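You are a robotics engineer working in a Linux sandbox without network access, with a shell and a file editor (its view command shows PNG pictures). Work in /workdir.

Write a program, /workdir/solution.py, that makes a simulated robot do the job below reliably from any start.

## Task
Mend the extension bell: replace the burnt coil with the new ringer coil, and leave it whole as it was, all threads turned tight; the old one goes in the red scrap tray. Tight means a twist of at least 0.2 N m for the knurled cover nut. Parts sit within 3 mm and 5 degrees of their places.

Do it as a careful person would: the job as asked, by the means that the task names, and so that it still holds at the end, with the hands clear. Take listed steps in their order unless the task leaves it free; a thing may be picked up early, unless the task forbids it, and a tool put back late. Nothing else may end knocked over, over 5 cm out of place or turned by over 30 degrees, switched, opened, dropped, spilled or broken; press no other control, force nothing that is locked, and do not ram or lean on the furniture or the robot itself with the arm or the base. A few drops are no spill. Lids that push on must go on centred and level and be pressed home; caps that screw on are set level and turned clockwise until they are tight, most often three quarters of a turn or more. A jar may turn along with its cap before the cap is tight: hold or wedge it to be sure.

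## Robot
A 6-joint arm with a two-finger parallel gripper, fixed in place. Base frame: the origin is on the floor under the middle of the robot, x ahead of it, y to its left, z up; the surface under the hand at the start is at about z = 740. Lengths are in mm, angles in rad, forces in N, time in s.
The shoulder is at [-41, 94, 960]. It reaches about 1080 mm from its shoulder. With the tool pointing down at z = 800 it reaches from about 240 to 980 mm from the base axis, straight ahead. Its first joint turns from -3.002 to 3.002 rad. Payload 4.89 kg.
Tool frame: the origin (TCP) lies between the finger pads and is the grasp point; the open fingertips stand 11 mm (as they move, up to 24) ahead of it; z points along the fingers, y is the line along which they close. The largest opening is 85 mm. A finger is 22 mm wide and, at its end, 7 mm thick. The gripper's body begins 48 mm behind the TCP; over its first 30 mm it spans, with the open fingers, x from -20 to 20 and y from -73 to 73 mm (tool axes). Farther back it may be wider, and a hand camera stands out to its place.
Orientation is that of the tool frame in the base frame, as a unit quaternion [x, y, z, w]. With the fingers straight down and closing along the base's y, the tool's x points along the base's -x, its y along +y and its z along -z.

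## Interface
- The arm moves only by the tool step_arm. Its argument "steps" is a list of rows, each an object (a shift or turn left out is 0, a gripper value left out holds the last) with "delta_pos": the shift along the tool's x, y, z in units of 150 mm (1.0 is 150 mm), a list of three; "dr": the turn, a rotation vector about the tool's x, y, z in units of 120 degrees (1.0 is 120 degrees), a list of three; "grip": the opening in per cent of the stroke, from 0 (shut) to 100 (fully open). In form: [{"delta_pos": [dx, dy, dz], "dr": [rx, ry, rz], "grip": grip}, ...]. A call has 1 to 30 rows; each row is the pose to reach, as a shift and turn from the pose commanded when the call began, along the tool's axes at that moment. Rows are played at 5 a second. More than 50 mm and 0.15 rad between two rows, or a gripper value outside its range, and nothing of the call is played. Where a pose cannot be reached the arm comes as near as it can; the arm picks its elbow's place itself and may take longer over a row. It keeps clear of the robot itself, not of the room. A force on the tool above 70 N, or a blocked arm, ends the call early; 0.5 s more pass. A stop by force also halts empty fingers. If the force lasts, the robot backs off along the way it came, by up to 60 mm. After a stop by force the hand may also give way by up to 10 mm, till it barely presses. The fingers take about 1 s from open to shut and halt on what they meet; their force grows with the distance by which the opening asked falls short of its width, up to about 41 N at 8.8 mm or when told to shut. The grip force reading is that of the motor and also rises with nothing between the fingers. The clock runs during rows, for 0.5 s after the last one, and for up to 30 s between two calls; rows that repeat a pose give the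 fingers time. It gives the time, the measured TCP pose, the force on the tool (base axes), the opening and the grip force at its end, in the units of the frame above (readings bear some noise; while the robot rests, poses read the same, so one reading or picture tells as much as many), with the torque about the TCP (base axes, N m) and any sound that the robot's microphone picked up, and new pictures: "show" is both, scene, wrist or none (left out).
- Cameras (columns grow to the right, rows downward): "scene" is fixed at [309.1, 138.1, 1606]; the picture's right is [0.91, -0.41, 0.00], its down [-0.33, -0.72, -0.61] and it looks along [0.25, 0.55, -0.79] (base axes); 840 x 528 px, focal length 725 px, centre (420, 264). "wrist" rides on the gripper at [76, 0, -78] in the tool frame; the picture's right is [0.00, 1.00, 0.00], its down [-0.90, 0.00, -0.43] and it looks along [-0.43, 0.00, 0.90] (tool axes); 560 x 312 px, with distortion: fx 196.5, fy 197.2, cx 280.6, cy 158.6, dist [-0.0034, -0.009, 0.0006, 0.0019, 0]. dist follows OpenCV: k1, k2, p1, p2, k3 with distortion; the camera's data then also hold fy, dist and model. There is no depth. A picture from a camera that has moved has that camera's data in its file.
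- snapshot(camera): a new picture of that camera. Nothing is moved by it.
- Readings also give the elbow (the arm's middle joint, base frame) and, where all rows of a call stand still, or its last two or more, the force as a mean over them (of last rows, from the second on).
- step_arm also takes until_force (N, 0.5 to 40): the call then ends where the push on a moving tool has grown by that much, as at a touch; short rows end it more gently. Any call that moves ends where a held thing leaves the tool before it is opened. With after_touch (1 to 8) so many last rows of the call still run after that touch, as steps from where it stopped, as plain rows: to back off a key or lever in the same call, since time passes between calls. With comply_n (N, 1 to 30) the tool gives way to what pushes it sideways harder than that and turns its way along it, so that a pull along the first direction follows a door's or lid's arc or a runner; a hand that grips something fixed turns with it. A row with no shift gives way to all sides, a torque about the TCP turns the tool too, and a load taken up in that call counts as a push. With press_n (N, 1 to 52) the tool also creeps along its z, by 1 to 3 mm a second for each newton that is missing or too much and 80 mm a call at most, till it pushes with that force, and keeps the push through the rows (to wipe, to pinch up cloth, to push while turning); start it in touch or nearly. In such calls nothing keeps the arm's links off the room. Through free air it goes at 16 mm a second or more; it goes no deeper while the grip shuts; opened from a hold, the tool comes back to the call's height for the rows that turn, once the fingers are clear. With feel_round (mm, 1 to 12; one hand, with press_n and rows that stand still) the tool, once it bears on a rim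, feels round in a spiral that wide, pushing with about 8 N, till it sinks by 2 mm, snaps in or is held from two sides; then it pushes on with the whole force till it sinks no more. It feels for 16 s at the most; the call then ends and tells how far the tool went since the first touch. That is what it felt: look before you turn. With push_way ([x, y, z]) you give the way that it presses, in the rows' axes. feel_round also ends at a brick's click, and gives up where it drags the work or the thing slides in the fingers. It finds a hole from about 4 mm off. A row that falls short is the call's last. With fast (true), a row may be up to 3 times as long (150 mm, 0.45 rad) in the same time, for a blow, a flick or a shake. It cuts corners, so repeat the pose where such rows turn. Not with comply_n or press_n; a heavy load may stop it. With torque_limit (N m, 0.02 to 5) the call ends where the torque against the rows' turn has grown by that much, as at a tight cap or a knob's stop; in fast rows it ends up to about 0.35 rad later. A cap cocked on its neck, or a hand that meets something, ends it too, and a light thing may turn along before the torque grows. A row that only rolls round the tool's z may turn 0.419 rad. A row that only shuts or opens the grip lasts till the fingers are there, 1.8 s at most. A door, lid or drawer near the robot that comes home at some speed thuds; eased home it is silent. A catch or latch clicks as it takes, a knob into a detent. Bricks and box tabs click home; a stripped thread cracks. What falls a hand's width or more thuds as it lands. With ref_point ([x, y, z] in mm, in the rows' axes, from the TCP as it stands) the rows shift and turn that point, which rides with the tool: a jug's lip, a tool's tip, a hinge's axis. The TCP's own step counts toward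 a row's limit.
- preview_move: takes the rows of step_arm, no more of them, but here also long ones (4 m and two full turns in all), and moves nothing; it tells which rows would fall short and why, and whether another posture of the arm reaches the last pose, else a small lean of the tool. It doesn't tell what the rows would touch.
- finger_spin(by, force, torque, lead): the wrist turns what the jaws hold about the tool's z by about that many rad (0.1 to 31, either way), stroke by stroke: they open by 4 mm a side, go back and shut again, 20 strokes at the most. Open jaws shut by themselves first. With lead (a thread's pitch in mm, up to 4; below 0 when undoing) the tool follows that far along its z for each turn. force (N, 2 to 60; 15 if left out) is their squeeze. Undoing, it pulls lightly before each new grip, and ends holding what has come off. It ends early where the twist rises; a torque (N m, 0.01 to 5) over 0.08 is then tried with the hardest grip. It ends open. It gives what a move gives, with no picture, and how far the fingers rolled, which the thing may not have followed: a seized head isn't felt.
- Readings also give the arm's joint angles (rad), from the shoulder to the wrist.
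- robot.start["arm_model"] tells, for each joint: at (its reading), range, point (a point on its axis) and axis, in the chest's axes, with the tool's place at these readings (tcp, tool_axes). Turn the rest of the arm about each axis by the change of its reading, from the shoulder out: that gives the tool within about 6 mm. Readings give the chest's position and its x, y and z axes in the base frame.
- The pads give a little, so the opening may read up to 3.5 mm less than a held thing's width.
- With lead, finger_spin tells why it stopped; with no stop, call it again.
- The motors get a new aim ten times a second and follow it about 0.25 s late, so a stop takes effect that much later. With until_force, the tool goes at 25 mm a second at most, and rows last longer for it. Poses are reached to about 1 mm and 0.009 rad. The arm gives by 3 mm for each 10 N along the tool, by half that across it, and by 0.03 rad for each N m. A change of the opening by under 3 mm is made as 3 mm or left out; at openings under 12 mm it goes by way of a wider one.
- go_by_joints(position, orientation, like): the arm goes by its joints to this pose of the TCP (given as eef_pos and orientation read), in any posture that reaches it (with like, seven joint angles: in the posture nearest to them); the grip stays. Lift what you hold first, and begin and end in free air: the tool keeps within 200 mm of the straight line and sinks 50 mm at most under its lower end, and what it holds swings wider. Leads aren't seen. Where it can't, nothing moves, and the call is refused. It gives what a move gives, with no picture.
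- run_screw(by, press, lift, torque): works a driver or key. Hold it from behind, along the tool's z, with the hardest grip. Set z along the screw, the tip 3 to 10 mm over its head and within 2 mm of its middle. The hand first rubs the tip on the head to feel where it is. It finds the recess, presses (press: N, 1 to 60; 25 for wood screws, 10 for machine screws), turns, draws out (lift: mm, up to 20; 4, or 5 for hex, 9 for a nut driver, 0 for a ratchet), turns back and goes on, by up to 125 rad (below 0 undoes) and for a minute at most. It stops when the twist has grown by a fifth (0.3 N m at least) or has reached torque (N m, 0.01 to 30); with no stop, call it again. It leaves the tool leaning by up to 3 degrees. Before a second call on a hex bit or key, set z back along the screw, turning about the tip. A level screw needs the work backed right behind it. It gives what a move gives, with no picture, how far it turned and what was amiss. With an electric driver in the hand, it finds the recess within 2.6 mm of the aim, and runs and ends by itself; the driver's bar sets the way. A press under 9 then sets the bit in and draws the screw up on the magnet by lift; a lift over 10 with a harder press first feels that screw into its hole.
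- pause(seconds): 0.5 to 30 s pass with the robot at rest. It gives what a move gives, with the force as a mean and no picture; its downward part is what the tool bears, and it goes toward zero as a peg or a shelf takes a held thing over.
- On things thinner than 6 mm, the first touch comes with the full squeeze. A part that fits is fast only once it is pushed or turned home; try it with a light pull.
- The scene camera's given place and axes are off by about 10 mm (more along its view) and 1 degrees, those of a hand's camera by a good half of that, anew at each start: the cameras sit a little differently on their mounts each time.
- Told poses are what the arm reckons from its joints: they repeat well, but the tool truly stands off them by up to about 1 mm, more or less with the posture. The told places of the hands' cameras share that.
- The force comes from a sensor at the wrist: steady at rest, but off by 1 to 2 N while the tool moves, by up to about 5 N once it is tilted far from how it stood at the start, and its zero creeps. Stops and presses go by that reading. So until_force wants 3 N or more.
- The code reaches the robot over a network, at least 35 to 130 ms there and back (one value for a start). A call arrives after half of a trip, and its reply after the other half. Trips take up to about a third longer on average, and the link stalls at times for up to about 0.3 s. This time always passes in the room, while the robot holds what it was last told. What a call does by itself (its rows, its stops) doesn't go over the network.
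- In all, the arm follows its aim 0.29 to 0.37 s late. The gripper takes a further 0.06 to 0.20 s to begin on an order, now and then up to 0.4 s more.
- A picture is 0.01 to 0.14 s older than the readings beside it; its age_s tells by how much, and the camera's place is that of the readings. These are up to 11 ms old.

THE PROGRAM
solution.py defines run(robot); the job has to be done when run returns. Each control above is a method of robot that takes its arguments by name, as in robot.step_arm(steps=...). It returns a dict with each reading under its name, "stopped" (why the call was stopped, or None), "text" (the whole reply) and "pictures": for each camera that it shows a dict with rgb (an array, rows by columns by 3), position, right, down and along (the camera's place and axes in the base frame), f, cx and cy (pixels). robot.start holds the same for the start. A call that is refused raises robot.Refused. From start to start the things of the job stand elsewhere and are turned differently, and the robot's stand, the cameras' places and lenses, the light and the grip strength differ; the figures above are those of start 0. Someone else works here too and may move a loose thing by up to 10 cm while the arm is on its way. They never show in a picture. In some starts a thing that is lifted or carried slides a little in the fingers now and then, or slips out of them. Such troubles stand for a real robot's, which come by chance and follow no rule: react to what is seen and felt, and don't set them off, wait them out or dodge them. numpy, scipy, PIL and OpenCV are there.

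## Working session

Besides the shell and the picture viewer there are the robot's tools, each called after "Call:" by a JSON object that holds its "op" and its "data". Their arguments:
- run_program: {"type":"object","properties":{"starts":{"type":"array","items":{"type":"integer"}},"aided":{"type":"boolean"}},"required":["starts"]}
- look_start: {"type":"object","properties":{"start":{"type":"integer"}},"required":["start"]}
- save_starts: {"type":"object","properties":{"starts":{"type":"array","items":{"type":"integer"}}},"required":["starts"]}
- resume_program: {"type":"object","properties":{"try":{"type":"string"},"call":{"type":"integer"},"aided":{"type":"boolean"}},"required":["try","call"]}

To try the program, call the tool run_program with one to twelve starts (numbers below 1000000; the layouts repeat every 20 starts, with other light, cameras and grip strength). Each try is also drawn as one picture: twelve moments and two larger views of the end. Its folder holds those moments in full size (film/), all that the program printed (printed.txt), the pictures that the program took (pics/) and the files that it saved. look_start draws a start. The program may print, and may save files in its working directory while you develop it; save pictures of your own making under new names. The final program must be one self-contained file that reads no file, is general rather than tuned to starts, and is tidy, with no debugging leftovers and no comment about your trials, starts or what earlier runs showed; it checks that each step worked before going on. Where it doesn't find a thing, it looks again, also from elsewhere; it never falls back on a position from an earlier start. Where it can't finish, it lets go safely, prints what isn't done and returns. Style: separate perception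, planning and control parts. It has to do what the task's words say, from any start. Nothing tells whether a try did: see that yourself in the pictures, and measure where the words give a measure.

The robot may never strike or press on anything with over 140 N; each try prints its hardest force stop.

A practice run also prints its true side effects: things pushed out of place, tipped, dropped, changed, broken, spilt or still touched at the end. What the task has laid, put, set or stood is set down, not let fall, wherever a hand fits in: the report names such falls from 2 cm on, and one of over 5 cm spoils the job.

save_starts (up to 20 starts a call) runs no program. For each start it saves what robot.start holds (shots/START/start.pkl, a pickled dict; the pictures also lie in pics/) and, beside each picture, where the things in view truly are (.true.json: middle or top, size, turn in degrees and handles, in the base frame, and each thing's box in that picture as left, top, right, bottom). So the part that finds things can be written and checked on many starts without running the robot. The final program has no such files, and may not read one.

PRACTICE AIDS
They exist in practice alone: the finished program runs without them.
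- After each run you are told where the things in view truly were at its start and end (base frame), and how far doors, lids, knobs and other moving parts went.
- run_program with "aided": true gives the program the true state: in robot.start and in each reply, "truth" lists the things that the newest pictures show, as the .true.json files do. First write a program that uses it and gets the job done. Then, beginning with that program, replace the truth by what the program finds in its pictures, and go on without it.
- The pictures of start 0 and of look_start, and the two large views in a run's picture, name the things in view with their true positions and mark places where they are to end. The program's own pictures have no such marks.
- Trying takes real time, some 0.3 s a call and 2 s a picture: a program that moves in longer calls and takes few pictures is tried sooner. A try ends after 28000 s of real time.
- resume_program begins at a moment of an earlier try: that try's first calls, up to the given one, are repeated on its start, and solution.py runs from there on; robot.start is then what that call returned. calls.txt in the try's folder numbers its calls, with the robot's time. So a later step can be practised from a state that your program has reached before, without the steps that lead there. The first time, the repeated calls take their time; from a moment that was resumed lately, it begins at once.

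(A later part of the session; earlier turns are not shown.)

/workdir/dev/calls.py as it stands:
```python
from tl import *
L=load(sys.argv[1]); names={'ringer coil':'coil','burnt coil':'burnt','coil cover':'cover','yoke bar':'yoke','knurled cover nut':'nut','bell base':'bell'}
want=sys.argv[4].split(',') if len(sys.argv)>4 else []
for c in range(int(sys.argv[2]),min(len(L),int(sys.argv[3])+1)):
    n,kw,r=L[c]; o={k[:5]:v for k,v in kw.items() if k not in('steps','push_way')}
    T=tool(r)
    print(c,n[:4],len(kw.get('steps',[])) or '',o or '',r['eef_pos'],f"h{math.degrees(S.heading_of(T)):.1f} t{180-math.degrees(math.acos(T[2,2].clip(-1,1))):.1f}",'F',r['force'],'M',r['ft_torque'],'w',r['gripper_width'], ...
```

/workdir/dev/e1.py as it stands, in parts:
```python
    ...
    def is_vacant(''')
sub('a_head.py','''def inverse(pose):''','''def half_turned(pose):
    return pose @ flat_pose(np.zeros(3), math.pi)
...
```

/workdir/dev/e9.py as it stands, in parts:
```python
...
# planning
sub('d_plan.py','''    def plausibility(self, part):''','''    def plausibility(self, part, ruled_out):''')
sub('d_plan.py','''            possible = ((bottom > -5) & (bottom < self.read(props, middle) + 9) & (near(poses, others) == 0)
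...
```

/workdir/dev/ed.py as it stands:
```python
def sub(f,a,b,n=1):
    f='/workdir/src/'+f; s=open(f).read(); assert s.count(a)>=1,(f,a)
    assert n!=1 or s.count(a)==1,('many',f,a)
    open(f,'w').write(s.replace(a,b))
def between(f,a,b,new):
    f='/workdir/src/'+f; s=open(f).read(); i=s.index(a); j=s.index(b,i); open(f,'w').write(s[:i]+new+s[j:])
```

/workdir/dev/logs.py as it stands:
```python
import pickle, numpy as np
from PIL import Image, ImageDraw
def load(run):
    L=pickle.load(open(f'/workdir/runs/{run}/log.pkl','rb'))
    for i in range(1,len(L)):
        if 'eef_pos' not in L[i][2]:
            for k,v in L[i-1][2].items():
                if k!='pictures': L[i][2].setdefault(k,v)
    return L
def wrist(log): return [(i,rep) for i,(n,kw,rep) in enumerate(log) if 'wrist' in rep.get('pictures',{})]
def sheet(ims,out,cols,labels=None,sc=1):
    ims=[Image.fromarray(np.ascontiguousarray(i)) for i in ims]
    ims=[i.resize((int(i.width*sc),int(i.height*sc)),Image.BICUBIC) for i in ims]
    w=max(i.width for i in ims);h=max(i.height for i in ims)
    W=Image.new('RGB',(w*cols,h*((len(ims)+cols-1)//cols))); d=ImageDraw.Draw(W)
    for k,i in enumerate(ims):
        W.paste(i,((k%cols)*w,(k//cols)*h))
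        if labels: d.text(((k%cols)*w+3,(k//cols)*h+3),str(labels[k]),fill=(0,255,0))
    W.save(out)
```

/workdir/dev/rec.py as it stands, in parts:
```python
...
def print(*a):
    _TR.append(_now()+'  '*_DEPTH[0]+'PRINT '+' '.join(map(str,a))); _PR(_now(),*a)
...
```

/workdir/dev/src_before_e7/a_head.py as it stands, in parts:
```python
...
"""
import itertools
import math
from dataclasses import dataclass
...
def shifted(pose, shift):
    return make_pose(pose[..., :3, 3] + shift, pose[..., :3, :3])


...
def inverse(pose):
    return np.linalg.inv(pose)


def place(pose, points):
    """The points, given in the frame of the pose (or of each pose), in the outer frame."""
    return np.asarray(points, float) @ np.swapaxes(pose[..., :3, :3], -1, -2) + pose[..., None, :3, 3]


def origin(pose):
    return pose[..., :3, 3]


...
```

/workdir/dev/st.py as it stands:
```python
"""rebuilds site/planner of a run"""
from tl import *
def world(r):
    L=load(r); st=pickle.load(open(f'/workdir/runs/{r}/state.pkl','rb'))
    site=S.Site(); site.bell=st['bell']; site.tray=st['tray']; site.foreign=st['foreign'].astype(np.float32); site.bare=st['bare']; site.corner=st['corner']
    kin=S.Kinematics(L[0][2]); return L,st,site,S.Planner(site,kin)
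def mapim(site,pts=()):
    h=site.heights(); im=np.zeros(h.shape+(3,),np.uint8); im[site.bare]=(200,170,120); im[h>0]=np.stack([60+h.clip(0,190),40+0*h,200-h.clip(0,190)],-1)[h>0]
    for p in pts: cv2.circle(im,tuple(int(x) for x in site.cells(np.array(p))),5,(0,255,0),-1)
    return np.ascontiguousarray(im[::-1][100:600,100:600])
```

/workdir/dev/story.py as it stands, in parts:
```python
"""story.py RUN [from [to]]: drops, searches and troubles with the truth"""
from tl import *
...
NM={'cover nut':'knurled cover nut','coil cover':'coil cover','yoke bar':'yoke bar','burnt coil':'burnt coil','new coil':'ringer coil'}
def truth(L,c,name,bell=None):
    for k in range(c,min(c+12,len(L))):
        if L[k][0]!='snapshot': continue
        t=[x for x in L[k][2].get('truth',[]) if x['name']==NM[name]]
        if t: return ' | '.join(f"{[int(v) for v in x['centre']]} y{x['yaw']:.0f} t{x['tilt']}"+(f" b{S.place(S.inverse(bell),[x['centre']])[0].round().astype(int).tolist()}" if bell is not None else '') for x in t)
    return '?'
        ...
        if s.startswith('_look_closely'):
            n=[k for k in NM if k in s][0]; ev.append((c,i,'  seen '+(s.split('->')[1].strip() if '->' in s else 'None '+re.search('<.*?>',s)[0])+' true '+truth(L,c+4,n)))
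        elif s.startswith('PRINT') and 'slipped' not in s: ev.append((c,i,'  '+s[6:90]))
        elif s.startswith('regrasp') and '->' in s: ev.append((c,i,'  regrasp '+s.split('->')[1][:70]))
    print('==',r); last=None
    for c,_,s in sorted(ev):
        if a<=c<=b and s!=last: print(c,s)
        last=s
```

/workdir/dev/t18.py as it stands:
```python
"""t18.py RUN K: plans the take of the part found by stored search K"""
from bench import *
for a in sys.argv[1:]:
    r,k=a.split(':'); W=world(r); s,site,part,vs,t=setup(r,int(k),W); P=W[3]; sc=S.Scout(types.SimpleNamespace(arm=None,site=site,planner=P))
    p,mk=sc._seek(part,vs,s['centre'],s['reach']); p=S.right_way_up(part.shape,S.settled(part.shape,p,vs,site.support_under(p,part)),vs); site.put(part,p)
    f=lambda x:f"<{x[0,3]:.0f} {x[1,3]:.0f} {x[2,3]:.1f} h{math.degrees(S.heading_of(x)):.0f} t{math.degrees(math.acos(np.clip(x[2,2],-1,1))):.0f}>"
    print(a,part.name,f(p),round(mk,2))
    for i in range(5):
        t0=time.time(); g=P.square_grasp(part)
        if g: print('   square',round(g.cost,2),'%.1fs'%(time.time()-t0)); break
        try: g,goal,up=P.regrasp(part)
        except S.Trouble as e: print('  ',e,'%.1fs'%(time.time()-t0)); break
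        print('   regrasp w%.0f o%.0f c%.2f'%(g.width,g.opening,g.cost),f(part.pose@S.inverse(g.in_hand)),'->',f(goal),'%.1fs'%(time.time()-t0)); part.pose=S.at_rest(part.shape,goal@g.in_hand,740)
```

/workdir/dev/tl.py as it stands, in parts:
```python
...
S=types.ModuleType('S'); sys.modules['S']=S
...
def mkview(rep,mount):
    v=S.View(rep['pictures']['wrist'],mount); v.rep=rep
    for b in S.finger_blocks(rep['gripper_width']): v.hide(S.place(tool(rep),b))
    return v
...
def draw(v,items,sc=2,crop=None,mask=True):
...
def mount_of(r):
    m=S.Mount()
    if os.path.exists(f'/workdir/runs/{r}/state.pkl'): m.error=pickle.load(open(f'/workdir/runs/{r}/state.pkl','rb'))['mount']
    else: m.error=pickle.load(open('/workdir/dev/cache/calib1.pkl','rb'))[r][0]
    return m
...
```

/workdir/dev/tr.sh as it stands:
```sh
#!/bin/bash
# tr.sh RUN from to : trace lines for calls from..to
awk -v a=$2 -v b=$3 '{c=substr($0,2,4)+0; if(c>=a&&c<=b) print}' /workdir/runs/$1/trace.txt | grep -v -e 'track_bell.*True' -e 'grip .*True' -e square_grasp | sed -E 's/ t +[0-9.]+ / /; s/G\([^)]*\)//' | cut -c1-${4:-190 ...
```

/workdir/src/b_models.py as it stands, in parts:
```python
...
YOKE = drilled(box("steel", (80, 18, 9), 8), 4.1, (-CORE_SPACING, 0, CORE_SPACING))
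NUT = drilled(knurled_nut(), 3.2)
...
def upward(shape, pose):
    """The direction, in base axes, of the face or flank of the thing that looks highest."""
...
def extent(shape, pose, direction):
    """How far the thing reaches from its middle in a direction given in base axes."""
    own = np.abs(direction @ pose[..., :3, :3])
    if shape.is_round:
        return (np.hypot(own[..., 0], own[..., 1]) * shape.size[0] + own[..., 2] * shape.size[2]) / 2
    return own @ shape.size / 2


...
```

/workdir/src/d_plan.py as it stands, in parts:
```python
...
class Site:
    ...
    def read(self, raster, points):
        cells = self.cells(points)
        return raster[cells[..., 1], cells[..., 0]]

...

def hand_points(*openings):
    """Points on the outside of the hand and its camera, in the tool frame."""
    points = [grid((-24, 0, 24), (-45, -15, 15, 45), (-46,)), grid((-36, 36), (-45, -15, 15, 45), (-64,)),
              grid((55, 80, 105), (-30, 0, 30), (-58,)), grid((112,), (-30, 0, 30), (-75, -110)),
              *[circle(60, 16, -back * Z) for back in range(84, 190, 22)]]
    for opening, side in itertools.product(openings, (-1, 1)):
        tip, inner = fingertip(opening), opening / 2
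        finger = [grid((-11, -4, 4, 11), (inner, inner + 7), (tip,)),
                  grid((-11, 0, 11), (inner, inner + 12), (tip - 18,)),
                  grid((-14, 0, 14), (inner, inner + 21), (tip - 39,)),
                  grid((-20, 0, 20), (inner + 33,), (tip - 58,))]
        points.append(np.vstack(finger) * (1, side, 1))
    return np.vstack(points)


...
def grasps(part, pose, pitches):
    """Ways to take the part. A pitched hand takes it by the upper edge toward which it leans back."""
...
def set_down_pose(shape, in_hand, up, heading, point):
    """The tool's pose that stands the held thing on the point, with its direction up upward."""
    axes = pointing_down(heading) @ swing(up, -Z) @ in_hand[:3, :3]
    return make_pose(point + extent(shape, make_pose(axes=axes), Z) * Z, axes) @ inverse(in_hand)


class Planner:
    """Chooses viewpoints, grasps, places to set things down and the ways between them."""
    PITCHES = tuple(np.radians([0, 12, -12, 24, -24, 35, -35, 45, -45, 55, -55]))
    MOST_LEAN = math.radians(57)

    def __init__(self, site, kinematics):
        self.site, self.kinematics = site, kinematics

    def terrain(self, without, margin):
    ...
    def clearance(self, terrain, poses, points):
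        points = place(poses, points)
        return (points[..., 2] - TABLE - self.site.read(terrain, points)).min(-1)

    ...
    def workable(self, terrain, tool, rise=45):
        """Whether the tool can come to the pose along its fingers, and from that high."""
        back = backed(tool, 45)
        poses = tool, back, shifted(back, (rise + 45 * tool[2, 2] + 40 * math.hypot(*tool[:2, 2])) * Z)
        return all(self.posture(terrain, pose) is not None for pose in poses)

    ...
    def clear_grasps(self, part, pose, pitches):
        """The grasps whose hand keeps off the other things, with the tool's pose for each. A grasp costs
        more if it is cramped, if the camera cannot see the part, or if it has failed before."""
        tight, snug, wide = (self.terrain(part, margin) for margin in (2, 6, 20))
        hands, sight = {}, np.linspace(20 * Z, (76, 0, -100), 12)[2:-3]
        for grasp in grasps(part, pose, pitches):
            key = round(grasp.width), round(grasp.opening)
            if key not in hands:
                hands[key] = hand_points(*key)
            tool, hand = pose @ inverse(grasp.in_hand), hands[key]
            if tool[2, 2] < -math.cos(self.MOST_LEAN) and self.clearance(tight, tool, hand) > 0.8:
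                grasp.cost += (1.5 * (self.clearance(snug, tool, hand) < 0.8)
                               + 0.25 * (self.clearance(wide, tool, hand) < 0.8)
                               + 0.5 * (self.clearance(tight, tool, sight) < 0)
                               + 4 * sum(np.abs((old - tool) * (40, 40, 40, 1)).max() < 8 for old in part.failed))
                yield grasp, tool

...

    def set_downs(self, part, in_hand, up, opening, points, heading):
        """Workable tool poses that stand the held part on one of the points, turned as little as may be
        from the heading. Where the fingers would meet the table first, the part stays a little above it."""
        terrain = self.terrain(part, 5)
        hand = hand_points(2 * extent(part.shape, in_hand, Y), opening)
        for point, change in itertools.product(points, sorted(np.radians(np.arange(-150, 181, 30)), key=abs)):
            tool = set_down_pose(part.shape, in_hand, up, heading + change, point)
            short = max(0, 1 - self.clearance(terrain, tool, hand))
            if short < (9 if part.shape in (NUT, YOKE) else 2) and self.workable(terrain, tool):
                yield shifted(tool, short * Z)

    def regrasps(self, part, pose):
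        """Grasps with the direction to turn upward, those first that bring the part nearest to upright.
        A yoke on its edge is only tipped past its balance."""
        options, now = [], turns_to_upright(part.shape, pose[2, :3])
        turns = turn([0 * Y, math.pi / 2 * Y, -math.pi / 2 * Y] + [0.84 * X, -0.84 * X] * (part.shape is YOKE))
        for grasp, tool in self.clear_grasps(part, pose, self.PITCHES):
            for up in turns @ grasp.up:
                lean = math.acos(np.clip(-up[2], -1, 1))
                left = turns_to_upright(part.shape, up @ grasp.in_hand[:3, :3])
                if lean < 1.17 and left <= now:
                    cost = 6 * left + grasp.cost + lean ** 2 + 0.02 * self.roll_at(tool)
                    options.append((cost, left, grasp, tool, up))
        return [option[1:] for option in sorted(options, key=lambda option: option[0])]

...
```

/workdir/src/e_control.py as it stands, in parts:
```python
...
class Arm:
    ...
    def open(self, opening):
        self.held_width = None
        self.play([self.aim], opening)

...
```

```bash
cd /workdir/dev; cat > e10.py <<'E'
from ed import *
between('d_plan.py','    def set_downs(','    def regrasps','''    def set_downs(self, part, in_hand, up, opening, points, heading):
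        """Workable tool poses that stand the held part on one of the points, turned as little as may be
        from the heading. Where the fingers would meet the table first, the part stays a little above it."""
        terrain = self.terrain(part, 5)
        hand = hand_points(round(2 * extent(part.shape, in_hand, Y)), round(opening))
        for point, change in itertools.product(points, sorted(np.radians(np.arange(-150, 181, 30)), key=abs)):
            tool = set_down_pose(part.shape, in_hand, up, heading + change, point)
            short = max(0, 1 - self.clearance(terrain, tool, hand))
            if short < harmless_drop(part.shape) and self.workable(terrain, tool):
                yield shifted(tool, short * Z)

''')
sub('d_plan.py','''                if lean < 1.17 and left <= now:
''','''                if lean < 1.17 and left <= now and can_set_down(part.shape, grasp, up):
''')
sub('d_plan.py','''class Planner:''','''def harmless_drop(shape):
    return 9 if shape in (NUT, YOKE) else 2


def can_set_down(shape, grasp, up):
    """Whether the hand keeps off a bare table when it stands the thing on it with that direction upward."""
    hand_depth = -(hand_points(round(grasp.width), round(grasp.opening)) @ up).min()
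    return hand_depth + 1 + origin(grasp.in_hand) @ up - extent(shape, grasp.in_hand, up) < harmless_drop(shape)


class Planner:''')
sub('d_plan.py','''def hand_points(*openings):''','''@functools.lru_cache(maxsize=64)
def hand_points(*openings):''')
sub('a_head.py','import itertools\n','import functools\nimport itertools\n')
sub('d_plan.py','''        hands, sight = {}, np.linspace(20 * Z, (76, 0, -100), 12)[2:-3]
        for grasp in grasps(part, pose, pitches):
            key = round(grasp.width), round(grasp.opening)
            if key not in hands:
                hands[key] = hand_points(*key)
            tool, hand = pose @ inverse(grasp.in_hand), hands[key]
''','''        sight = np.linspace(20 * Z, (76, 0, -100), 12)[2:-3]
        for grasp in grasps(part, pose, pitches):
            tool, hand = pose @ inverse(grasp.in_hand), hand_points(round(grasp.width), round(grasp.opening))
''')
E
python e10.py; export OMP_NUM_THREADS=1 OPENBLAS_NUM_THREADS=1; python t18.py 015_start7:9 015_start7:5 015_start3:5 015_start5:1 015_start6:1; cd ..; dev/build.sh dev/rec.py dev/meddle.py
```

```text
015_start7:9 yoke bar <431 621 757.5 h37 t73> 0.82
   regrasp w9 o25 c0.00 <433 612 782.1 h-143 t159> -> <443 497 771.2 h-143 t132> 0.4s
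   square 0.0 0.1s
015_start7:5 new coil <579 644 754.2 h74 t90> 0.83
   regrasp w28 o44 c0.43 <570 646 770.2 h164 t156> -> <473 401 765.0 h134 t114> 0.5s
   square 0.0 0.2s
015_start3:5 cover nut <620 565 748.0 h-7 t180> 0.83
   regrasp w26 o42 c0.62 <614 562 767.1 h-150 t145> -> <545 530 763.5 h120 t125> 1.0s
   regrasp w26 o42 c0.92 <528 561 764.0 h-60 t125> -> <541 537 766.6 h-60 t145> 0.4s
   square 0.0 0.2s
015_start5:1 cover nut <531 551 748.0 h-143 t180> 0.81
   regrasp w26 o42 c0.37 <526 546 767.1 h-135 t145> -> <488 558 763.5 h105 t125> 1.5s
   regrasp w26 o42 c0.37 <480 586 767.2 h105 t145> -> <486 562 763.5 h105 t125> 0.5s
   square 0.0 0.2s
015_start6:1 cover nut <448 559 752.9 h41 t90> 0.76
   regrasp w26 o42 c0.72 <448 559 778.8 h-49 t180> -> <317 569 778.8 h-49 t180> 0.4s
   regrasp w26 o42 c1.87 <329 556 765.9 h131 t135> -> <309 579 774.2 h131 t135> 0.4s
   square 0.0 0.2s
2033 solution.py
```

Call:
{"op": "run_program", "data": {"starts": [2,3,5,6,7,8], "aided": true}}

```text
start 2: the program ran to its end; ended at 654 s after 348 calls; force stops 0; side effects: none; picture: runs/016_start2/film.png
truly, at the start (base frame, mm): bell base middle [488.0, 512.0, 777.0], turned -89.0 degrees; ringer coil middle [504.0, 668.0, 756.0], turned 22.0 degrees; coil cover middle [447.0, 512.0, 777.0], turned -89.0 degrees; knurled cover nut middle [447.0, 512.0, 810.0], turned -89.0 degrees; red scrap tray top [635.0, 335.0, 744.0], turned -93.0 degrees; scrap tray middle [635.0, 335.0, 752.0], turned -93.0 degrees
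truly, at the end (base frame, mm): bell base middle [488.0, 512.0, 777.0], turned -89.0 degrees; ringer coil middle [447.0, 539.0, 772.0], turned -89.0 degrees; ringer coil middle [480.0, 487.0, 767.0], turned 1.0 degrees; yoke bar middle [334.0, 598.0, 744.0], turned -89.0 degrees; coil cover middle [323.0, 418.0, 764.0], turned -89.0 degrees; knurled cover nut middle [353.0, 517.0, 748.0], turned -171.0 degrees; burnt coil middle [635.0, 334.0, 760.0], turned -90.0 degrees; red scrap tray top [635.0, 335.0, 744.0], turned -93.0 degrees; scrap tray middle [635.0, 335.0, 752.0], turned -93.0 degrees; bell leaflet middle [830.0, 669.0, 873.0], turned -75.0 degrees
c 347 t 648.8  Stopped: a step failed time after time. Not done: fit the new coil, fit the yoke, fit the cover, screw the nut tight.

start 3: the program ran to its end; ended at 868 s after 428 calls; force stops 0; side effects: none; picture: runs/016_start3/film.png
truly, at the start (base frame, mm): bell base middle [730.0, 572.0, 777.0], turned -78.0 degrees; ringer coil middle [673.0, 712.0, 756.0], turned 126.0 degrees; coil cover middle [690.0, 564.0, 777.0], turned -78.0 degrees; knurled cover nut middle [690.0, 564.0, 810.0], turned -78.0 degrees; red scrap tray top [735.0, 285.0, 744.0], turned -93.0 degrees; case cover middle [685.0, 20.0, 778.0], turned -88.0 degrees; scrap tray middle [735.0, 285.0, 752.0], turned -93.0 degrees
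truly, at the end (base frame, mm): bell base middle [730.0, 572.0, 777.0], turned -78.0 degrees; ringer coil middle [684.0, 590.0, 772.0], turned -78.0 degrees; ringer coil middle [695.0, 537.0, 772.0], turned -21.0 degrees; yoke bar middle [619.0, 577.0, 744.0], turned -81.0 degrees; coil cover middle [586.0, 458.0, 764.0], turned -86.0 degrees; knurled cover nut middle [597.0, 555.0, 748.0], turned -136.0 degrees; burnt coil middle [734.0, 286.0, 760.0], turned -81.0 degrees; red scrap tray top [735.0, 285.0, 744.0], turned -93.0 degrees; scrap tray middle [735.0, 285.0, 752.0], turned -93.0 degrees; bell leaflet middle [970.0, 575.0, 873.0], turned -94.0 degrees
c 427 t 862.1  Stopped: a step failed time after time. Not done: fit the yoke, fit the cover, screw the nut tight.

start 5: the program ran to its end; ended at 1354 s after 649 calls; force stops 0; side effects: none; picture: runs/016_start5/film.png
truly, at the start (base frame, mm): bell base middle [657.0, 481.0, 777.0], turned -122.0 degrees; ringer coil middle [656.0, 662.0, 756.0], turned 29.0 degrees; coil cover middle [623.0, 503.0, 777.0], turned -122.0 degrees; knurled cover nut middle [623.0, 503.0, 810.0], turned -122.0 degrees; red scrap tray top [685.0, 235.0, 744.0], turned -93.0 degrees
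truly, at the end (base frame, mm): bell base middle [657.0, 481.0, 777.0], turned -122.0 degrees; ringer coil middle [637.0, 526.0, 772.0], turned -122.0 degrees; ringer coil middle [609.0, 481.0, 772.0], turned -27.0 degrees; yoke bar middle [629.0, 447.0, 763.0], turned -145.0 degrees; coil cover middle [472.0, 496.0, 764.0], turned -121.0 degrees; knurled cover nut middle [493.0, 596.0, 748.0], turned -113.0 degrees; burnt coil middle [682.0, 234.0, 760.0], turned -127.0 degrees; red scrap tray top [685.0, 234.0, 744.0], turned -93.0 degrees; bell leaflet middle [909.0, 506.0, 873.0], turned -87.0 degrees; scrap tray middle [685.0, 234.0, 752.0], turned -93.0 degrees
c 648 t1348.0  Stopped: a step failed time after time. Not done: fit the yoke, fit the cover, screw the nut tight.

start 6: the program ran to its end; ended at 780 s after 409 calls; force stops 0; side effects: none; picture: runs/016_start6/film.png
truly, at the start (base frame, mm): bell base middle [513.0, 484.0, 777.0], turned -133.0 degrees; ringer coil middle [412.0, 658.0, 756.0], turned 83.0 degrees; coil cover middle [483.0, 512.0, 777.0], turned -133.0 degrees; knurled cover nut middle [483.0, 512.0, 810.0], turned -133.0 degrees; red scrap tray top [635.0, 285.0, 744.0], turned -93.0 degrees; case cover middle [585.0, 20.0, 778.0], turned -88.0 degrees; scrap tray middle [635.0, 285.0, 752.0], turned -93.0 degrees
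truly, at the end (base frame, mm): bell base middle [513.0, 484.0, 777.0], turned -133.0 degrees; coil cover middle [483.0, 512.0, 777.0], turned -134.0 degrees; knurled cover nut middle [483.0, 512.0, 810.0], turned 77.0 degrees; burnt coil middle [634.0, 285.0, 760.0], turned -124.0 degrees; red scrap tray top [635.0, 285.0, 744.0], turned -93.0 degrees; scrap tray middle [635.0, 285.0, 752.0], turned -93.0 degrees; bell leaflet middle [847.0, 452.0, 873.0], turned -92.0 degrees
c 408 t 775.6  The bell is mended.

start 7: the program ran to its end; ended at 1016 s after 525 calls; force stops 0; side effects: none; picture: runs/016_start7/film.png
truly, at the start (base frame, mm): bell base middle [456.0, 727.0, 777.0], turned -86.0 degrees; ringer coil middle [575.0, 641.0, 756.0], turned -93.0 degrees; coil cover middle [415.0, 724.0, 777.0], turned -86.0 degrees; knurled cover nut middle [415.0, 724.0, 810.0], turned -86.0 degrees; red scrap tray top [635.0, 435.0, 744.0], turned -93.0 degrees; scrap tray middle [635.0, 435.0, 752.0], turned -93.0 degrees; case cover middle [585.0, 170.0, 778.0], turned -88.0 degrees
truly, at the end (base frame, mm): bell base middle [456.0, 727.0, 777.0], turned -86.0 degrees; coil cover middle [415.0, 724.0, 777.0], turned -86.0 degrees; knurled cover nut middle [415.0, 724.0, 810.0], turned -97.0 degrees; burnt coil middle [635.0, 434.0, 760.0], turned -86.0 degrees; red scrap tray top [635.0, 435.0, 744.0], turned -93.0 degrees; bell leaflet middle [767.0, 745.0, 873.0], turned -80.0 degrees; scrap tray middle [635.0, 435.0, 752.0], turned -93.0 degrees
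c 524 t1011.4  The bell is mended.

start 8: the program ran to its end; ended at 729 s after 389 calls; force stops 0; side effects: none; picture: runs/016_start8/film.png
truly, at the start (base frame, mm): bell base middle [423.0, -702.0, 777.0], turned -178.0 degrees; ringer coil middle [248.0, -598.0, 756.0], turned -92.0 degrees; coil cover middle [422.0, -661.0, 777.0], turned -178.0 degrees; knurled cover nut middle [422.0, -661.0, 810.0], turned -178.0 degrees; red scrap tray top [185.0, -685.0, 744.0], turned 177.0 degrees
truly, at the end (base frame, mm): bell base middle [423.0, -702.0, 777.0], turned -178.0 degrees; coil cover middle [422.0, -661.0, 777.0], turned -178.0 degrees; knurled cover nut middle [422.0, -661.0, 810.0], turned 160.0 degrees; burnt coil middle [181.0, -686.0, 758.0], turned -90.0 degrees; red scrap tray top [184.0, -685.0, 744.0], turned 177.0 degrees; bell leaflet middle [377.0, -908.0, 873.0], turned 177.0 degrees; scrap tray middle [184.0, -685.0, 752.0], turned 177.0 degrees
c 388 t 723.9  The bell is mended.
```

```bash
cd /workdir/dev; python - <<'E'
s=open('story.py').read()
s=s.replace("""ev.append((c,i,'  seen '+(s.split('->')[1].strip() if '->' in s else 'None '+re.search('<.*?>',s)[0])+' true '+truth(L,c+4,n)))""",
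"""
            if '->' not in s: continue
            p=np.array(list(map(float,re.search(r'-> \\(<(\\S+) (\\S+) (\\S+)',s).groups()))); ts=[x for k in range(c,min(c+8,len(L))) for x in L[k][2].get('truth',[]) if x['name']==NM[n] and L[k][0]=='snapshot']
            t=min(ts,key=lambda x:np.linalg.norm(p-x['centre'])) if ts else None
            ev.append((c,i,'  seen '+re.search(r' (t[\\d.]+>,[\\d.]+)\\)',s)[1]+(f" e{np.linalg.norm(p-t['centre']):.0f} t{t['tilt']} b{S.place(S.inverse(st['bell']),[t['centre']])[0].round().astype(int).tolist()}" if t else ' ?')))""").replace("if k in s][0]; \n","if k in s][0]\n")
s=s.replace("""f"{[int(v) for v in x['centre']]} y{x['yaw']:.0f} t{x['tilt']}"+""","""f"t{x['tilt']}"+""").replace("s.split('->')[1][:70]","re.sub(r'<[^<]*? (t[\\d]+)\\.\\d>|up\\[.*?\\]|\\[.*',r'\\1',s.split('->')[1])")
s=s.replace("""        if a<=c<=b and s!=last: print(c,s)
""","""        if a<=c<=b and s!=last: print(('\\n' if s[0]=='D' else '')+f'{c} '+s.strip().replace('Trouble: ','!').replace('the ','').replace(', ',','),end='; ')
""")
open('story.py','w').write(s)
E
python story.py '016_*'
```

```text
== 016_start2

97 DROP cover nut -> t0 b[-3,-131,8]; 103 seen t0.0>,0.83 e1 t0 b[-3,-131,8]; 
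159 DROP burnt coil -> t0 b[144,130,20]; 165 seen t0.0>,0.82 e0 t0 b[144,130,20]; 
194 DROP new coil -> t0 b[-28,-41,32] | t92 b[16,-22,30]; 200 seen t90.0>,0.76 e1 t92 b[16,-22,30]; 206 regrasp  (G(w32 o39 c3.23 t90 ),t156,; 220 seen t90.0>,0.82 e1 t90 b[33,-7,27]; 226 !there is no way to take new coil where it lies.; 232 seen t90.0>,0.78 e1 t90 b[33,-7,27]; 238 !there is no way to take new coil where it lies.; 244 seen t90.0>,0.74 e1 t90 b[33,-7,27]; 250 !there is no way to take new coil where it lies.; 256 seen t90.0>,0.70 e1 t90 b[33,-7,27]; 262 !there is no way to take new coil where it lies.; 268 seen t90.0>,0.67 e1 t90 b[33,-7,27]; 274 !there is no way to take new coil where it lies.; 280 seen t90.0>,0.67 e8 t90 b[33,-7,27]; 286 regrasp  (G(w28 o35 c4.14 t135 ),t135,; 289 !arm did not get there.; 297 seen t54.6>,0.64 e9 t90 b[33,-7,27]; 303 seen t53.2>,0.61 e9 t90 b[33,-7,27]; 309 seen t81.6>,0.64 e10 t90 b[33,-7,27]; 315 regrasp  (G(w32 o48 c1.29 t90 ),t180,; 323 !fingers missed new coil.; 329 seen t90.0>,0.79 e1 t90 b[25,-9,27]; 335 !there is no way to take new coil where it lies.; 341 seen t90.0>,0.76 e1 t90 b[25,-9,27]; 347 !there is no way to take new coil where it lies.; 347 Stopped: a step failed time after time. Not done: fit new coil,fit yoke,fi; == 016_start3

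97 DROP cover nut -> t0 b[-9,-102,8]; 103 seen t0.0>,0.86 e1 t0 b[-9,-102,8]; 
131 DROP coil cover -> t10 b[49,-116,33]; 137 seen t9.6>,0.82 e0 t10 b[49,-116,33]; 186 seen t0.0>,0.84 e1 t0 b[160,-48,16]; 208 regrasp  (G(w28 o44 c0.04 t168 ),t168,; 233 seen t0.0>,0.88 e0 t0 b[-99,-246,16]; 
263 DROP yoke bar -> t10 b[-16,-71,19]; 270 seen t0.0>,0.90 e2 t10 b[-16,-71,19]; 276 regrasp  (G(w18 o34 c1.77 t168 ),t168,; 
297 DROP yoke bar -> t180 b[-28,-108,4]; 304 seen t55.1>,0.70 e281 t180 b[-28,-108,4]; 310 !there is no way to take yoke bar where it lies.; 316 seen t78.4>,0.67 e274 t180 b[-28,-108,4]; 322 regrasp  (G(w80 o85 c16.15 t145 ),t145,; 330 !fingers missed yoke bar.; 336 seen t81.8>,0.66 e275 t180 b[-28,-108,4]; 342 !there is no way to take yoke bar where it lies.; 348 seen t80.9>,0.67 e289 t180 b[-28,-108,4]; 354 !there is no way to take yoke bar where it lies.; 360 seen t80.9>,0.66 e284 t180 b[-28,-108,4]; 366 !there is no way to take yoke bar where it lies.; 372 seen t90.0>,0.66 e271 t180 b[-28,-108,4]; 378 !there is no way to take yoke bar where it lies.; 385 seen t83.7>,0.68 e271 t180 b[-28,-108,4]; 391 !there is no way to take yoke bar where it lies.; 397 seen t83.0>,0.67 e276 t180 b[-28,-108,4]; 403 !there is no way to take yoke bar where it lies.; 409 seen t71.9>,0.70 e283 t180 b[-28,-108,4]; 415 !there is no way to take yoke bar where it lies.; 421 seen t74.9>,0.70 e272 t180 b[-28,-108,4]; 427 !there is no way to take yoke bar where it lies.; 427 Stopped: a step failed time after time. Not done: fit yoke,fit cover,screw; == 016_start5

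96 DROP cover nut -> t180 b[8,-142,8]; 102 seen t180.0>,0.79 e0 t180 b[8,-142,8]; 108 regrasp  (G(w26 o42 c0.37 t35 ),t125,; 119 regrasp  (G(w26 o42 c0.37 t125 ),t125,; 121 !cover nut is not where it was.; 127 seen t79.7>,0.63 e2 t90 b[7,-194,13]; 133 seen t79.2>,0.63 e1 t90 b[7,-194,13]; 139 regrasp  (G(w26 o42 c0.62 t135 ),t135,; 142 !cover nut is not where it was.; 148 seen t79.0>,0.58 e1 t90 b[7,-194,13]; 154 seen t80.2>,0.59 e1 t90 b[7,-194,13]; 160 seen t65.3>,0.47 e4 t90 b[7,-194,13]; 166 regrasp  (G(w26 o42 c0.62 t135 ),t135,; 169 !cover nut is not where it was.; 175 seen t77.0>,0.57 e1 t90 b[7,-194,13]; 181 seen t78.1>,0.58 e1 t90 b[7,-194,13]; 187 seen t90.0>,0.54 e1 t90 b[7,-194,13]; 199 seen t84.1>,0.59 e13 t90 b[7,-194,13]; 205 seen t47.7>,0.51 e335 t90 b[7,-194,13]; 211 seen t90.0>,0.58 e0 t90 b[7,-194,13]; 217 regrasp  (G(w26 o42 c0.62 t135 ),t135,; 219 !cover nut is not where it was.; 225 seen t77.5>,0.57 e2 t90 b[7,-194,13]; 231 seen t80.9>,0.58 e1 t90 b[7,-194,13]; 237 seen t80.2>,0.58 e1 t90 b[7,-194,13]; 249 seen t52.0>,0.50 e337 t90 b[7,-194,13]; 255 seen t49.4>,0.52 e334 t90 b[7,-194,13]; 261 seen t90.1>,0.58 e14 t90 b[7,-194,13]; 267 regrasp  (G(w26 o42 c0.92 t145 ),t145,; 
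312 DROP yoke bar -> t19 b[92,-48,17]; 318 seen t18.8>,0.88 e1 t19 b[92,-48,17]; 
352 DROP burnt coil -> t0 b[185,145,20]; 358 seen t0.0>,0.74 e1 t0 b[185,145,20]; 
387 DROP new coil -> t0 b[-27,-42,32] | t90 b[8,-144,14]; 393 seen t90.0>,0.81 e0 t90 b[8,-144,14]; 399 regrasp  (G(w28 o44 c1.43 t66 ),t114,; 
421 DROP new coil -> t0 b[-27,-42,32] | t90 b[24,-127,14]; 427 seen t90.0>,0.79 e1 t90 b[24,-127,14]; 433 regrasp  (G(w32 o48 c0.25 t90 ),t180,; 447 regrasp  (G(w28 o44 c0.37 t55 ),t125,; 449 !new coil is not where it was.; 455 seen t90.0>,0.85 e1 t90 b[75,-335,14]; 461 regrasp  (G(w28 o44 c0.37 t125 ),t125,; 
495 DROP yoke bar -> t130 b[44,-6,23]; 502 seen t68.4>,0.58 e25 t130 b[44,-6,23]; 508 seen t76.1>,0.62 e193 t130 b[44,-6,23]; 514 seen t83.3>,0.59 e194 t130 b[44,-6,23]; 520 !there is no way to take yoke bar where it lies.; 526 seen t77.9>,0.74 e204 t130 b[44,-6,23]; 532 !there is no way to take yoke bar where it lies.; 538 seen t75.3>,0.74 e200 t130 b[44,-6,23]; 544 !there is no way to take yoke bar where it lies.; 550 seen t74.1>,0.76 e196 t130 b[44,-6,23]; 556 !there is no way to take yoke bar where it lies.; 562 seen t78.3>,0.72 e209 t130 b[44,-6,23]; 568 !there is no way to take yoke bar where it lies.; 574 seen t75.0>,0.73 e192 t130 b[44,-6,23]; 580 !there is no way to take yoke bar where it lies.; 586 seen t75.0>,0.70 e192 t130 b[44,-6,23]; 592 !there is no way to take yoke bar where it lies.; 598 seen t64.6>,0.70 e223 t130 b[44,-6,23]; 604 !there is no way to take yoke bar where it lies.; 610 seen t76.0>,0.71 e203 t130 b[44,-6,23]; 616 regrasp  (G(w80 o85 c16.15 t145 ),t145,; 624 !fingers missed yoke bar.; 630 seen t66.0>,0.75 e215 t130 b[44,-6,23]; 636 !there is no way to take yoke bar where it lies.; 642 seen t75.4>,0.72 e201 t130 b[44,-6,23]; 648 !there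 is no way to take yoke bar where it lies.; 648 Stopped: a step failed time after time. Not done: fit yoke,fit cover,screw; == 016_start6

97 DROP cover nut -> t0 b[1,-100,8]; 103 seen t0.0>,0.85 e1 t0 b[1,-100,8]; 
142 DROP yoke bar -> t15 b[99,-50,15]; 148 seen t15.0>,0.92 e1 t15 b[99,-50,15]; 
181 DROP burnt coil -> t0 b[57,195,20]; 187 seen t0.0>,0.83 e1 t0 b[57,195,20]; 
245 DROP coil cover -> t0 b[0,-40,37]; 251 seen t0.0>,0.82 e1 t0 b[0,-40,37]; 
266 DROP cover nut -> t180 b[-1,-133,8]; 273 seen t180.0>,0.81 e1 t180 b[-1,-133,8]; 279 regrasp  (G(w26 o42 c0.37 t35 ),t125,; 290 regrasp  (G(w26 o42 c1.87 t135 ),t135,; 302 !cover nut does not bear where it should.; 315 seen t0.0>,0.83 e1 t0 b[38,-243,8]; 408 The nut is tight at 0.39 N m.; 408 The bell is mended.; == 016_start7

97 DROP cover nut -> t0 b[13,-116,8]; 103 seen t0.0>,0.83 e1 t0 b[13,-116,8]; 
130 DROP coil cover -> t22 b[78,-102,32]; 136 seen t21.7>,0.77 e1 t22 b[78,-102,32]; 189 !new coil is not where it was.; 195 seen t0.0>,0.85 e1 t0 b[15,136,16]; 
224 DROP yoke bar -> t180 b[140,-56,4]; 230 seen t0.0>,0.91 e1 t180 b[140,-56,4]; 
246 DROP yoke bar -> t0 b[55,-93,4]; 253 seen t0.0>,0.91 e1 t0 b[55,-93,4]; 260 regrasp  (G(w18 o34 c2.34 t135 ),t135,; 270 !fingers missed yoke bar.; 277 seen t0.0>,0.87 e1 t0 b[55,-93,4]; 283 regrasp  (G(w18 o34 c3.12 t145 ),t145,; 292 !fingers missed yoke bar.; 299 seen t0.0>,0.82 e1 t0 b[55,-93,4]; 305 regrasp  (G(w18 o34 c6.34 t135 ),t135,; 315 !fingers missed yoke bar.; 322 seen t0.0>,0.78 e1 t0 b[55,-93,4]; 328 regrasp  (G(w18 o34 c7.12 t145 ),t145,; 337 !fingers missed yoke bar.; 344 seen t0.0>,0.75 e1 t0 b[55,-93,4]; 350 regrasp  (G(w18 o34 c10.34 t135 ),t135,; 360 !fingers missed yoke bar.; 367 seen t0.0>,0.71 e1 t0 b[55,-93,4]; 373 regrasp  (G(w18 o34 c11.12 t145 ),t145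,; 382 !fingers missed yoke bar.; 389 seen t0.0>,0.67 e1 t0 b[55,-93,4]; 395 regrasp  (G(w80 o85 c13.79 t168 ),t168,; 524 The nut is tight at 0.36 N m.; 524 The bell is mended.; == 016_start8

96 DROP cover nut -> t0 b[1,-96,8]; 102 seen t0.0>,0.78 e1 t0 b[1,-96,8]; 
160 DROP burnt coil -> t90 b[143,-21,14]; 166 seen t90.0>,0.66 e2 t90 b[143,-21,14]; 
225 DROP coil cover -> t163 b[26,-115,38]; 231 seen t161.8>,0.71 e2 t163 b[26,-115,38]; 237 regrasp  (G(w50 o66 c0.62 t45 ),t135,; 251 regrasp  (G(w50 o66 c0.62 t135 ),t135,; 
275 DROP coil cover -> t8 b[53,-126,32]; 281 seen t7.7>,0.77 e2 t8 b[53,-126,32]; 388 The nut is tight at 0.47 N m.; 388 The bell is mended.; 
```

```bash
cd /workdir/dev; ./tr.sh 016_start3 296 310 150 | grep -v locate| head -8; ./tr.sh 016_start5 494 510 150 | grep seek; ./tr.sh 016_start5 119 170 120 | grep locate; python calls.py 016_start7 264 269 yoke | cut -c1-190; python - <<'E'
from tl import *
ims=[];lab=[]
SH={'steel25':S.NUT,'steel80':S.YOKE,'beige102':S.COVER,'copper28':S.COIL,'black28':S.BURNT_COIL}
for r,cs in (('016_start3',(300,306,308)),('016_start5',(498,504,528,121,142)),('016_start7',(263,267)),('016_start2',(222,224))):
    L=load(r); st=pickle.load(open(f'/workdir/runs/{r}/state.pkl','rb')); m=mount_of(r)
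    for c in cs:
        while L[c][0]!='snapshot': c+=1
        v=mkview(L[c][2],m); F=[f for f in st['found'] if c in f[3]]
        ims.append(cv2.resize(draw(v,[(SH[f[0]],f[1],(0,255,0)) for f in F[:1]],1,mask=False),(448,250))); lab.append(f'{r[-1]} {c} '+' '.join(f'{f[2]:.2f}' for f in F))
sheet(ims,'/workdir/pics/v.png',3,lab)
E
```

```text
c 297 PRINT Trouble: it slipped out of the fingers.
c 297 recover 
c 297 fit  yoke bar !! Trouble there is no way to take the yoke bar where it lies
c 297   hunt  yoke bar
c 304     seek steel80 (v300,v302,v304) -> (<857.9 427.2 751.0 h84.5 t49.7>,0.76) [5.4s]
c 304     _look_closely  yoke bar <857.9 427.2 751.0 h84.5 t49.7> (v300,v302,v304) -> (<866.6 443.5 745.6 h-94.5 t55.1>,0.70)
c 310       seek steel80 (v306,v308,v310) -> (<866.6 443.5 745.6 h85.5 t55.1>,0.70) [1.6s]
c 310       settled steel80 <866.6 443.5 745.6 h85.5 t55.1> (v306,v308,v310) 740.00 -> <866.6 443.5 745.6 h85.5 t55.1>
c 502 t1016.9     seek steel80 (v498,v500,v502) -> (<630.0 441.2 761.4 h31.4 t100.9>,0.53) [4.8s]
c 508 t1031.5       seek steel80 (v504,v506,v508) -> (<651.3 458.2 765.2 h47.3 t111.6>,0.58) [1.7s]
c 508 t1031.5     seek steel80 (v498,v500,v502) -> (<787.4 524.9 763.7 h65.5 t86.4>,0.56) [4.8s]
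c 121         locate steel25 <482.7 576.4 752.9 h-163.2 t90.0> (v121) -> (<489.6 577.7 752.9 h-164.3 t90.0>,0.37)
c 121         locate steel25 <482.7 576.4 752.9 h-163.2 t90.0> (v121) -> (<489.3 578.7 752.9 h-162.1 t90.0>,0.42)
c 133           locate steel25 <488.6 579.1 752.9 h-158.4 t90.0> (v129,v131,v133) -> (<490.1 577.5 752.9 h-159.9 t90.0>,
c 139           locate steel25 <490.0 578.8 752.9 h-158.5 t90.0> (v135,v137,v139) -> (<490.3 577.4 752.9 h-161.9 t90.0>,
c 142         locate steel25 <488.6 579.1 752.2 h-160.2 t79.7> (v142) -> (<488.6 581.3 752.2 h-159.2 t79.7>,0.33)
c 142         locate steel25 <488.6 579.1 752.2 h-160.2 t79.7> (v142) -> (<488.5 582.8 752.2 h-155.5 t79.7>,0.33)
c 154           locate steel25 <489.7 578.7 752.9 h-167.5 t90.0> (v150,v152,v154) -> (<490.1 577.2 752.9 h-162.8 t90.0>,
c 160           locate steel25 <489.8 579.0 752.9 h-159.4 t90.0> (v156,v158,v160) -> (<489.8 577.1 752.9 h-162.1 t90.0>,
c 169         locate steel25 <489.8 579.0 753.6 h-160.7 t80.2> (v169) -> (<488.3 580.5 753.6 h-165.9 t80.2>,0.30)
c 169         locate steel25 <489.8 579.0 753.6 h-160.7 t80.2> (v169) -> (<487.2 585.8 753.6 h-158.4 t80.2>,0.30)
264 snap  {'camer': 'wrist'} [380.5, 569.9, 799.2] h98.4 t44.9 F [-0.6, 3.3, -1.0] M [-0.19, -0.02, 0.0] w 34.3   [('yoke', [367.0, 666.0, 744.0], -81.0, 0)]
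265 step 2  [380.3, 577.4, 792.2] h98.5 t45.0 F [0.1, 2.3, -1.0] M [-0.09, 0.03, 0.05] w 34.3   
266 step 12 {'until': 5} [376.9, 601.6, 767.9] h98.5 t45.0 F [-0.5, 2.2, -0.5] M [-0.13, -0.02, -0.01] w 34.3   
267 snap  {'camer': 'wrist'} [376.9, 601.6, 767.9] h98.5 t45.0 F [-0.5, 2.2, -0.5] M [-0.13, -0.02, -0.01] w 34.3   [('yoke', [367.0, 666.0, 744.0], -81.0, 0)]
268 step 1  [376.8, 601.6, 767.8] h98.4 t44.9 F [-0.8, 2.6, -0.7] M [-0.15, -0.05, -0.04] w 0.0   
269 step 1  [376.8, 601.6, 767.8] h98.4 t44.9 F [-0.5, 2.5, -0.8] M [-0.13, -0.02, -0.01] w 34.1   
```

View /workdir/pics/v.png

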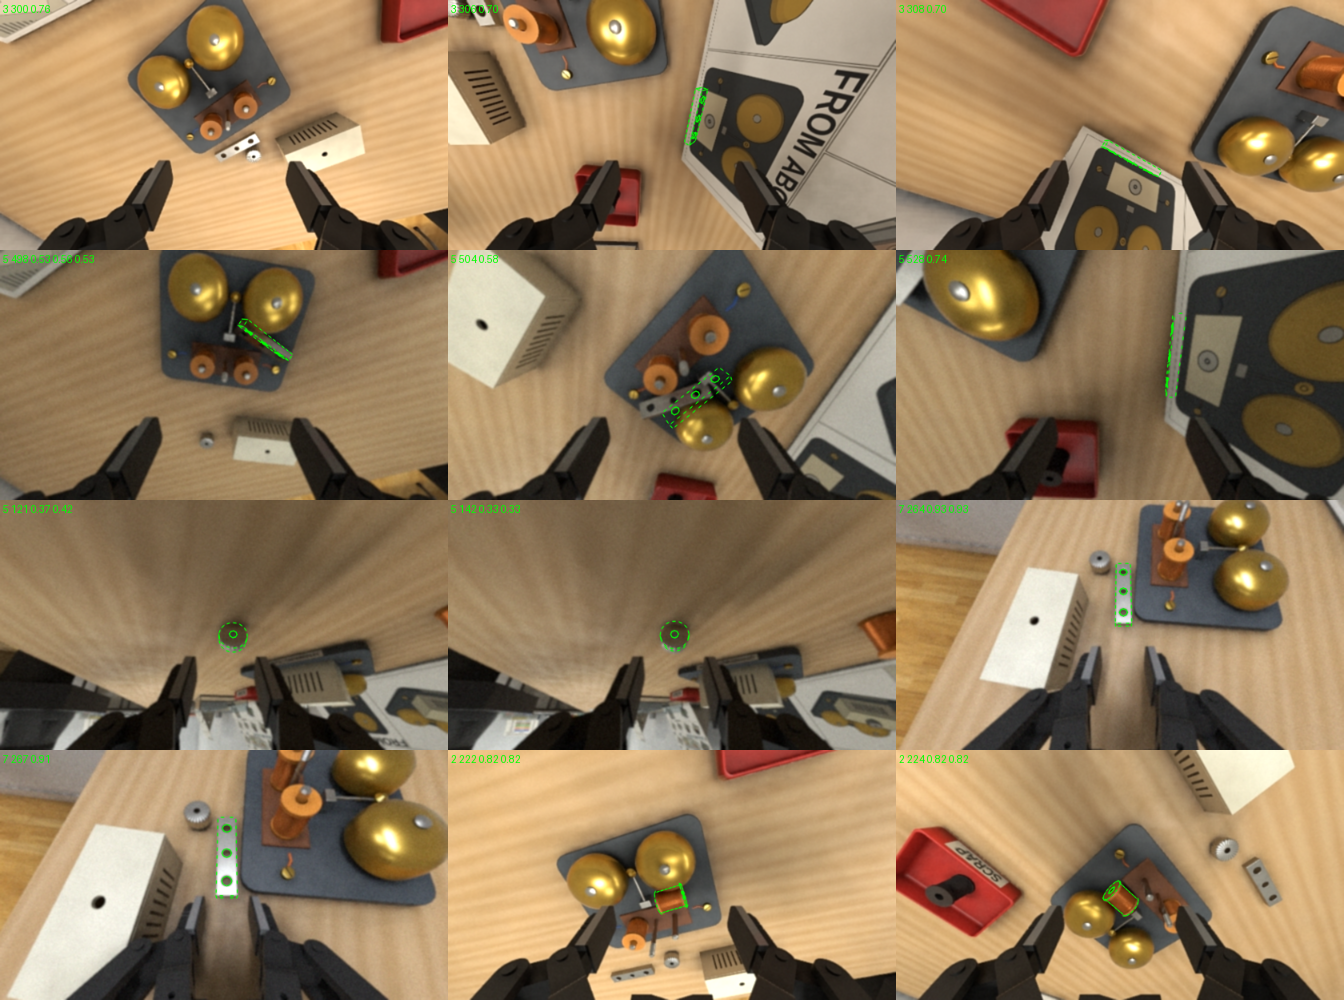

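```bash
cd /workdir/dev; python - <<'E'
from st import *
ims=[]
for r,pts in (('016_start3',[(857,427,0),(866,443,0)]),('016_start5',[(787,525,0),(810,520,0)]),('015_start6',[(318,569,0)])):
    L,st,site,P=world(r); ims.append(cv2.resize(mapim(site,pts),(420,420)))
sheet(ims,'/workdir/pics/v.png',3,['3','5','6'])
E
```

```text
(no output)
```

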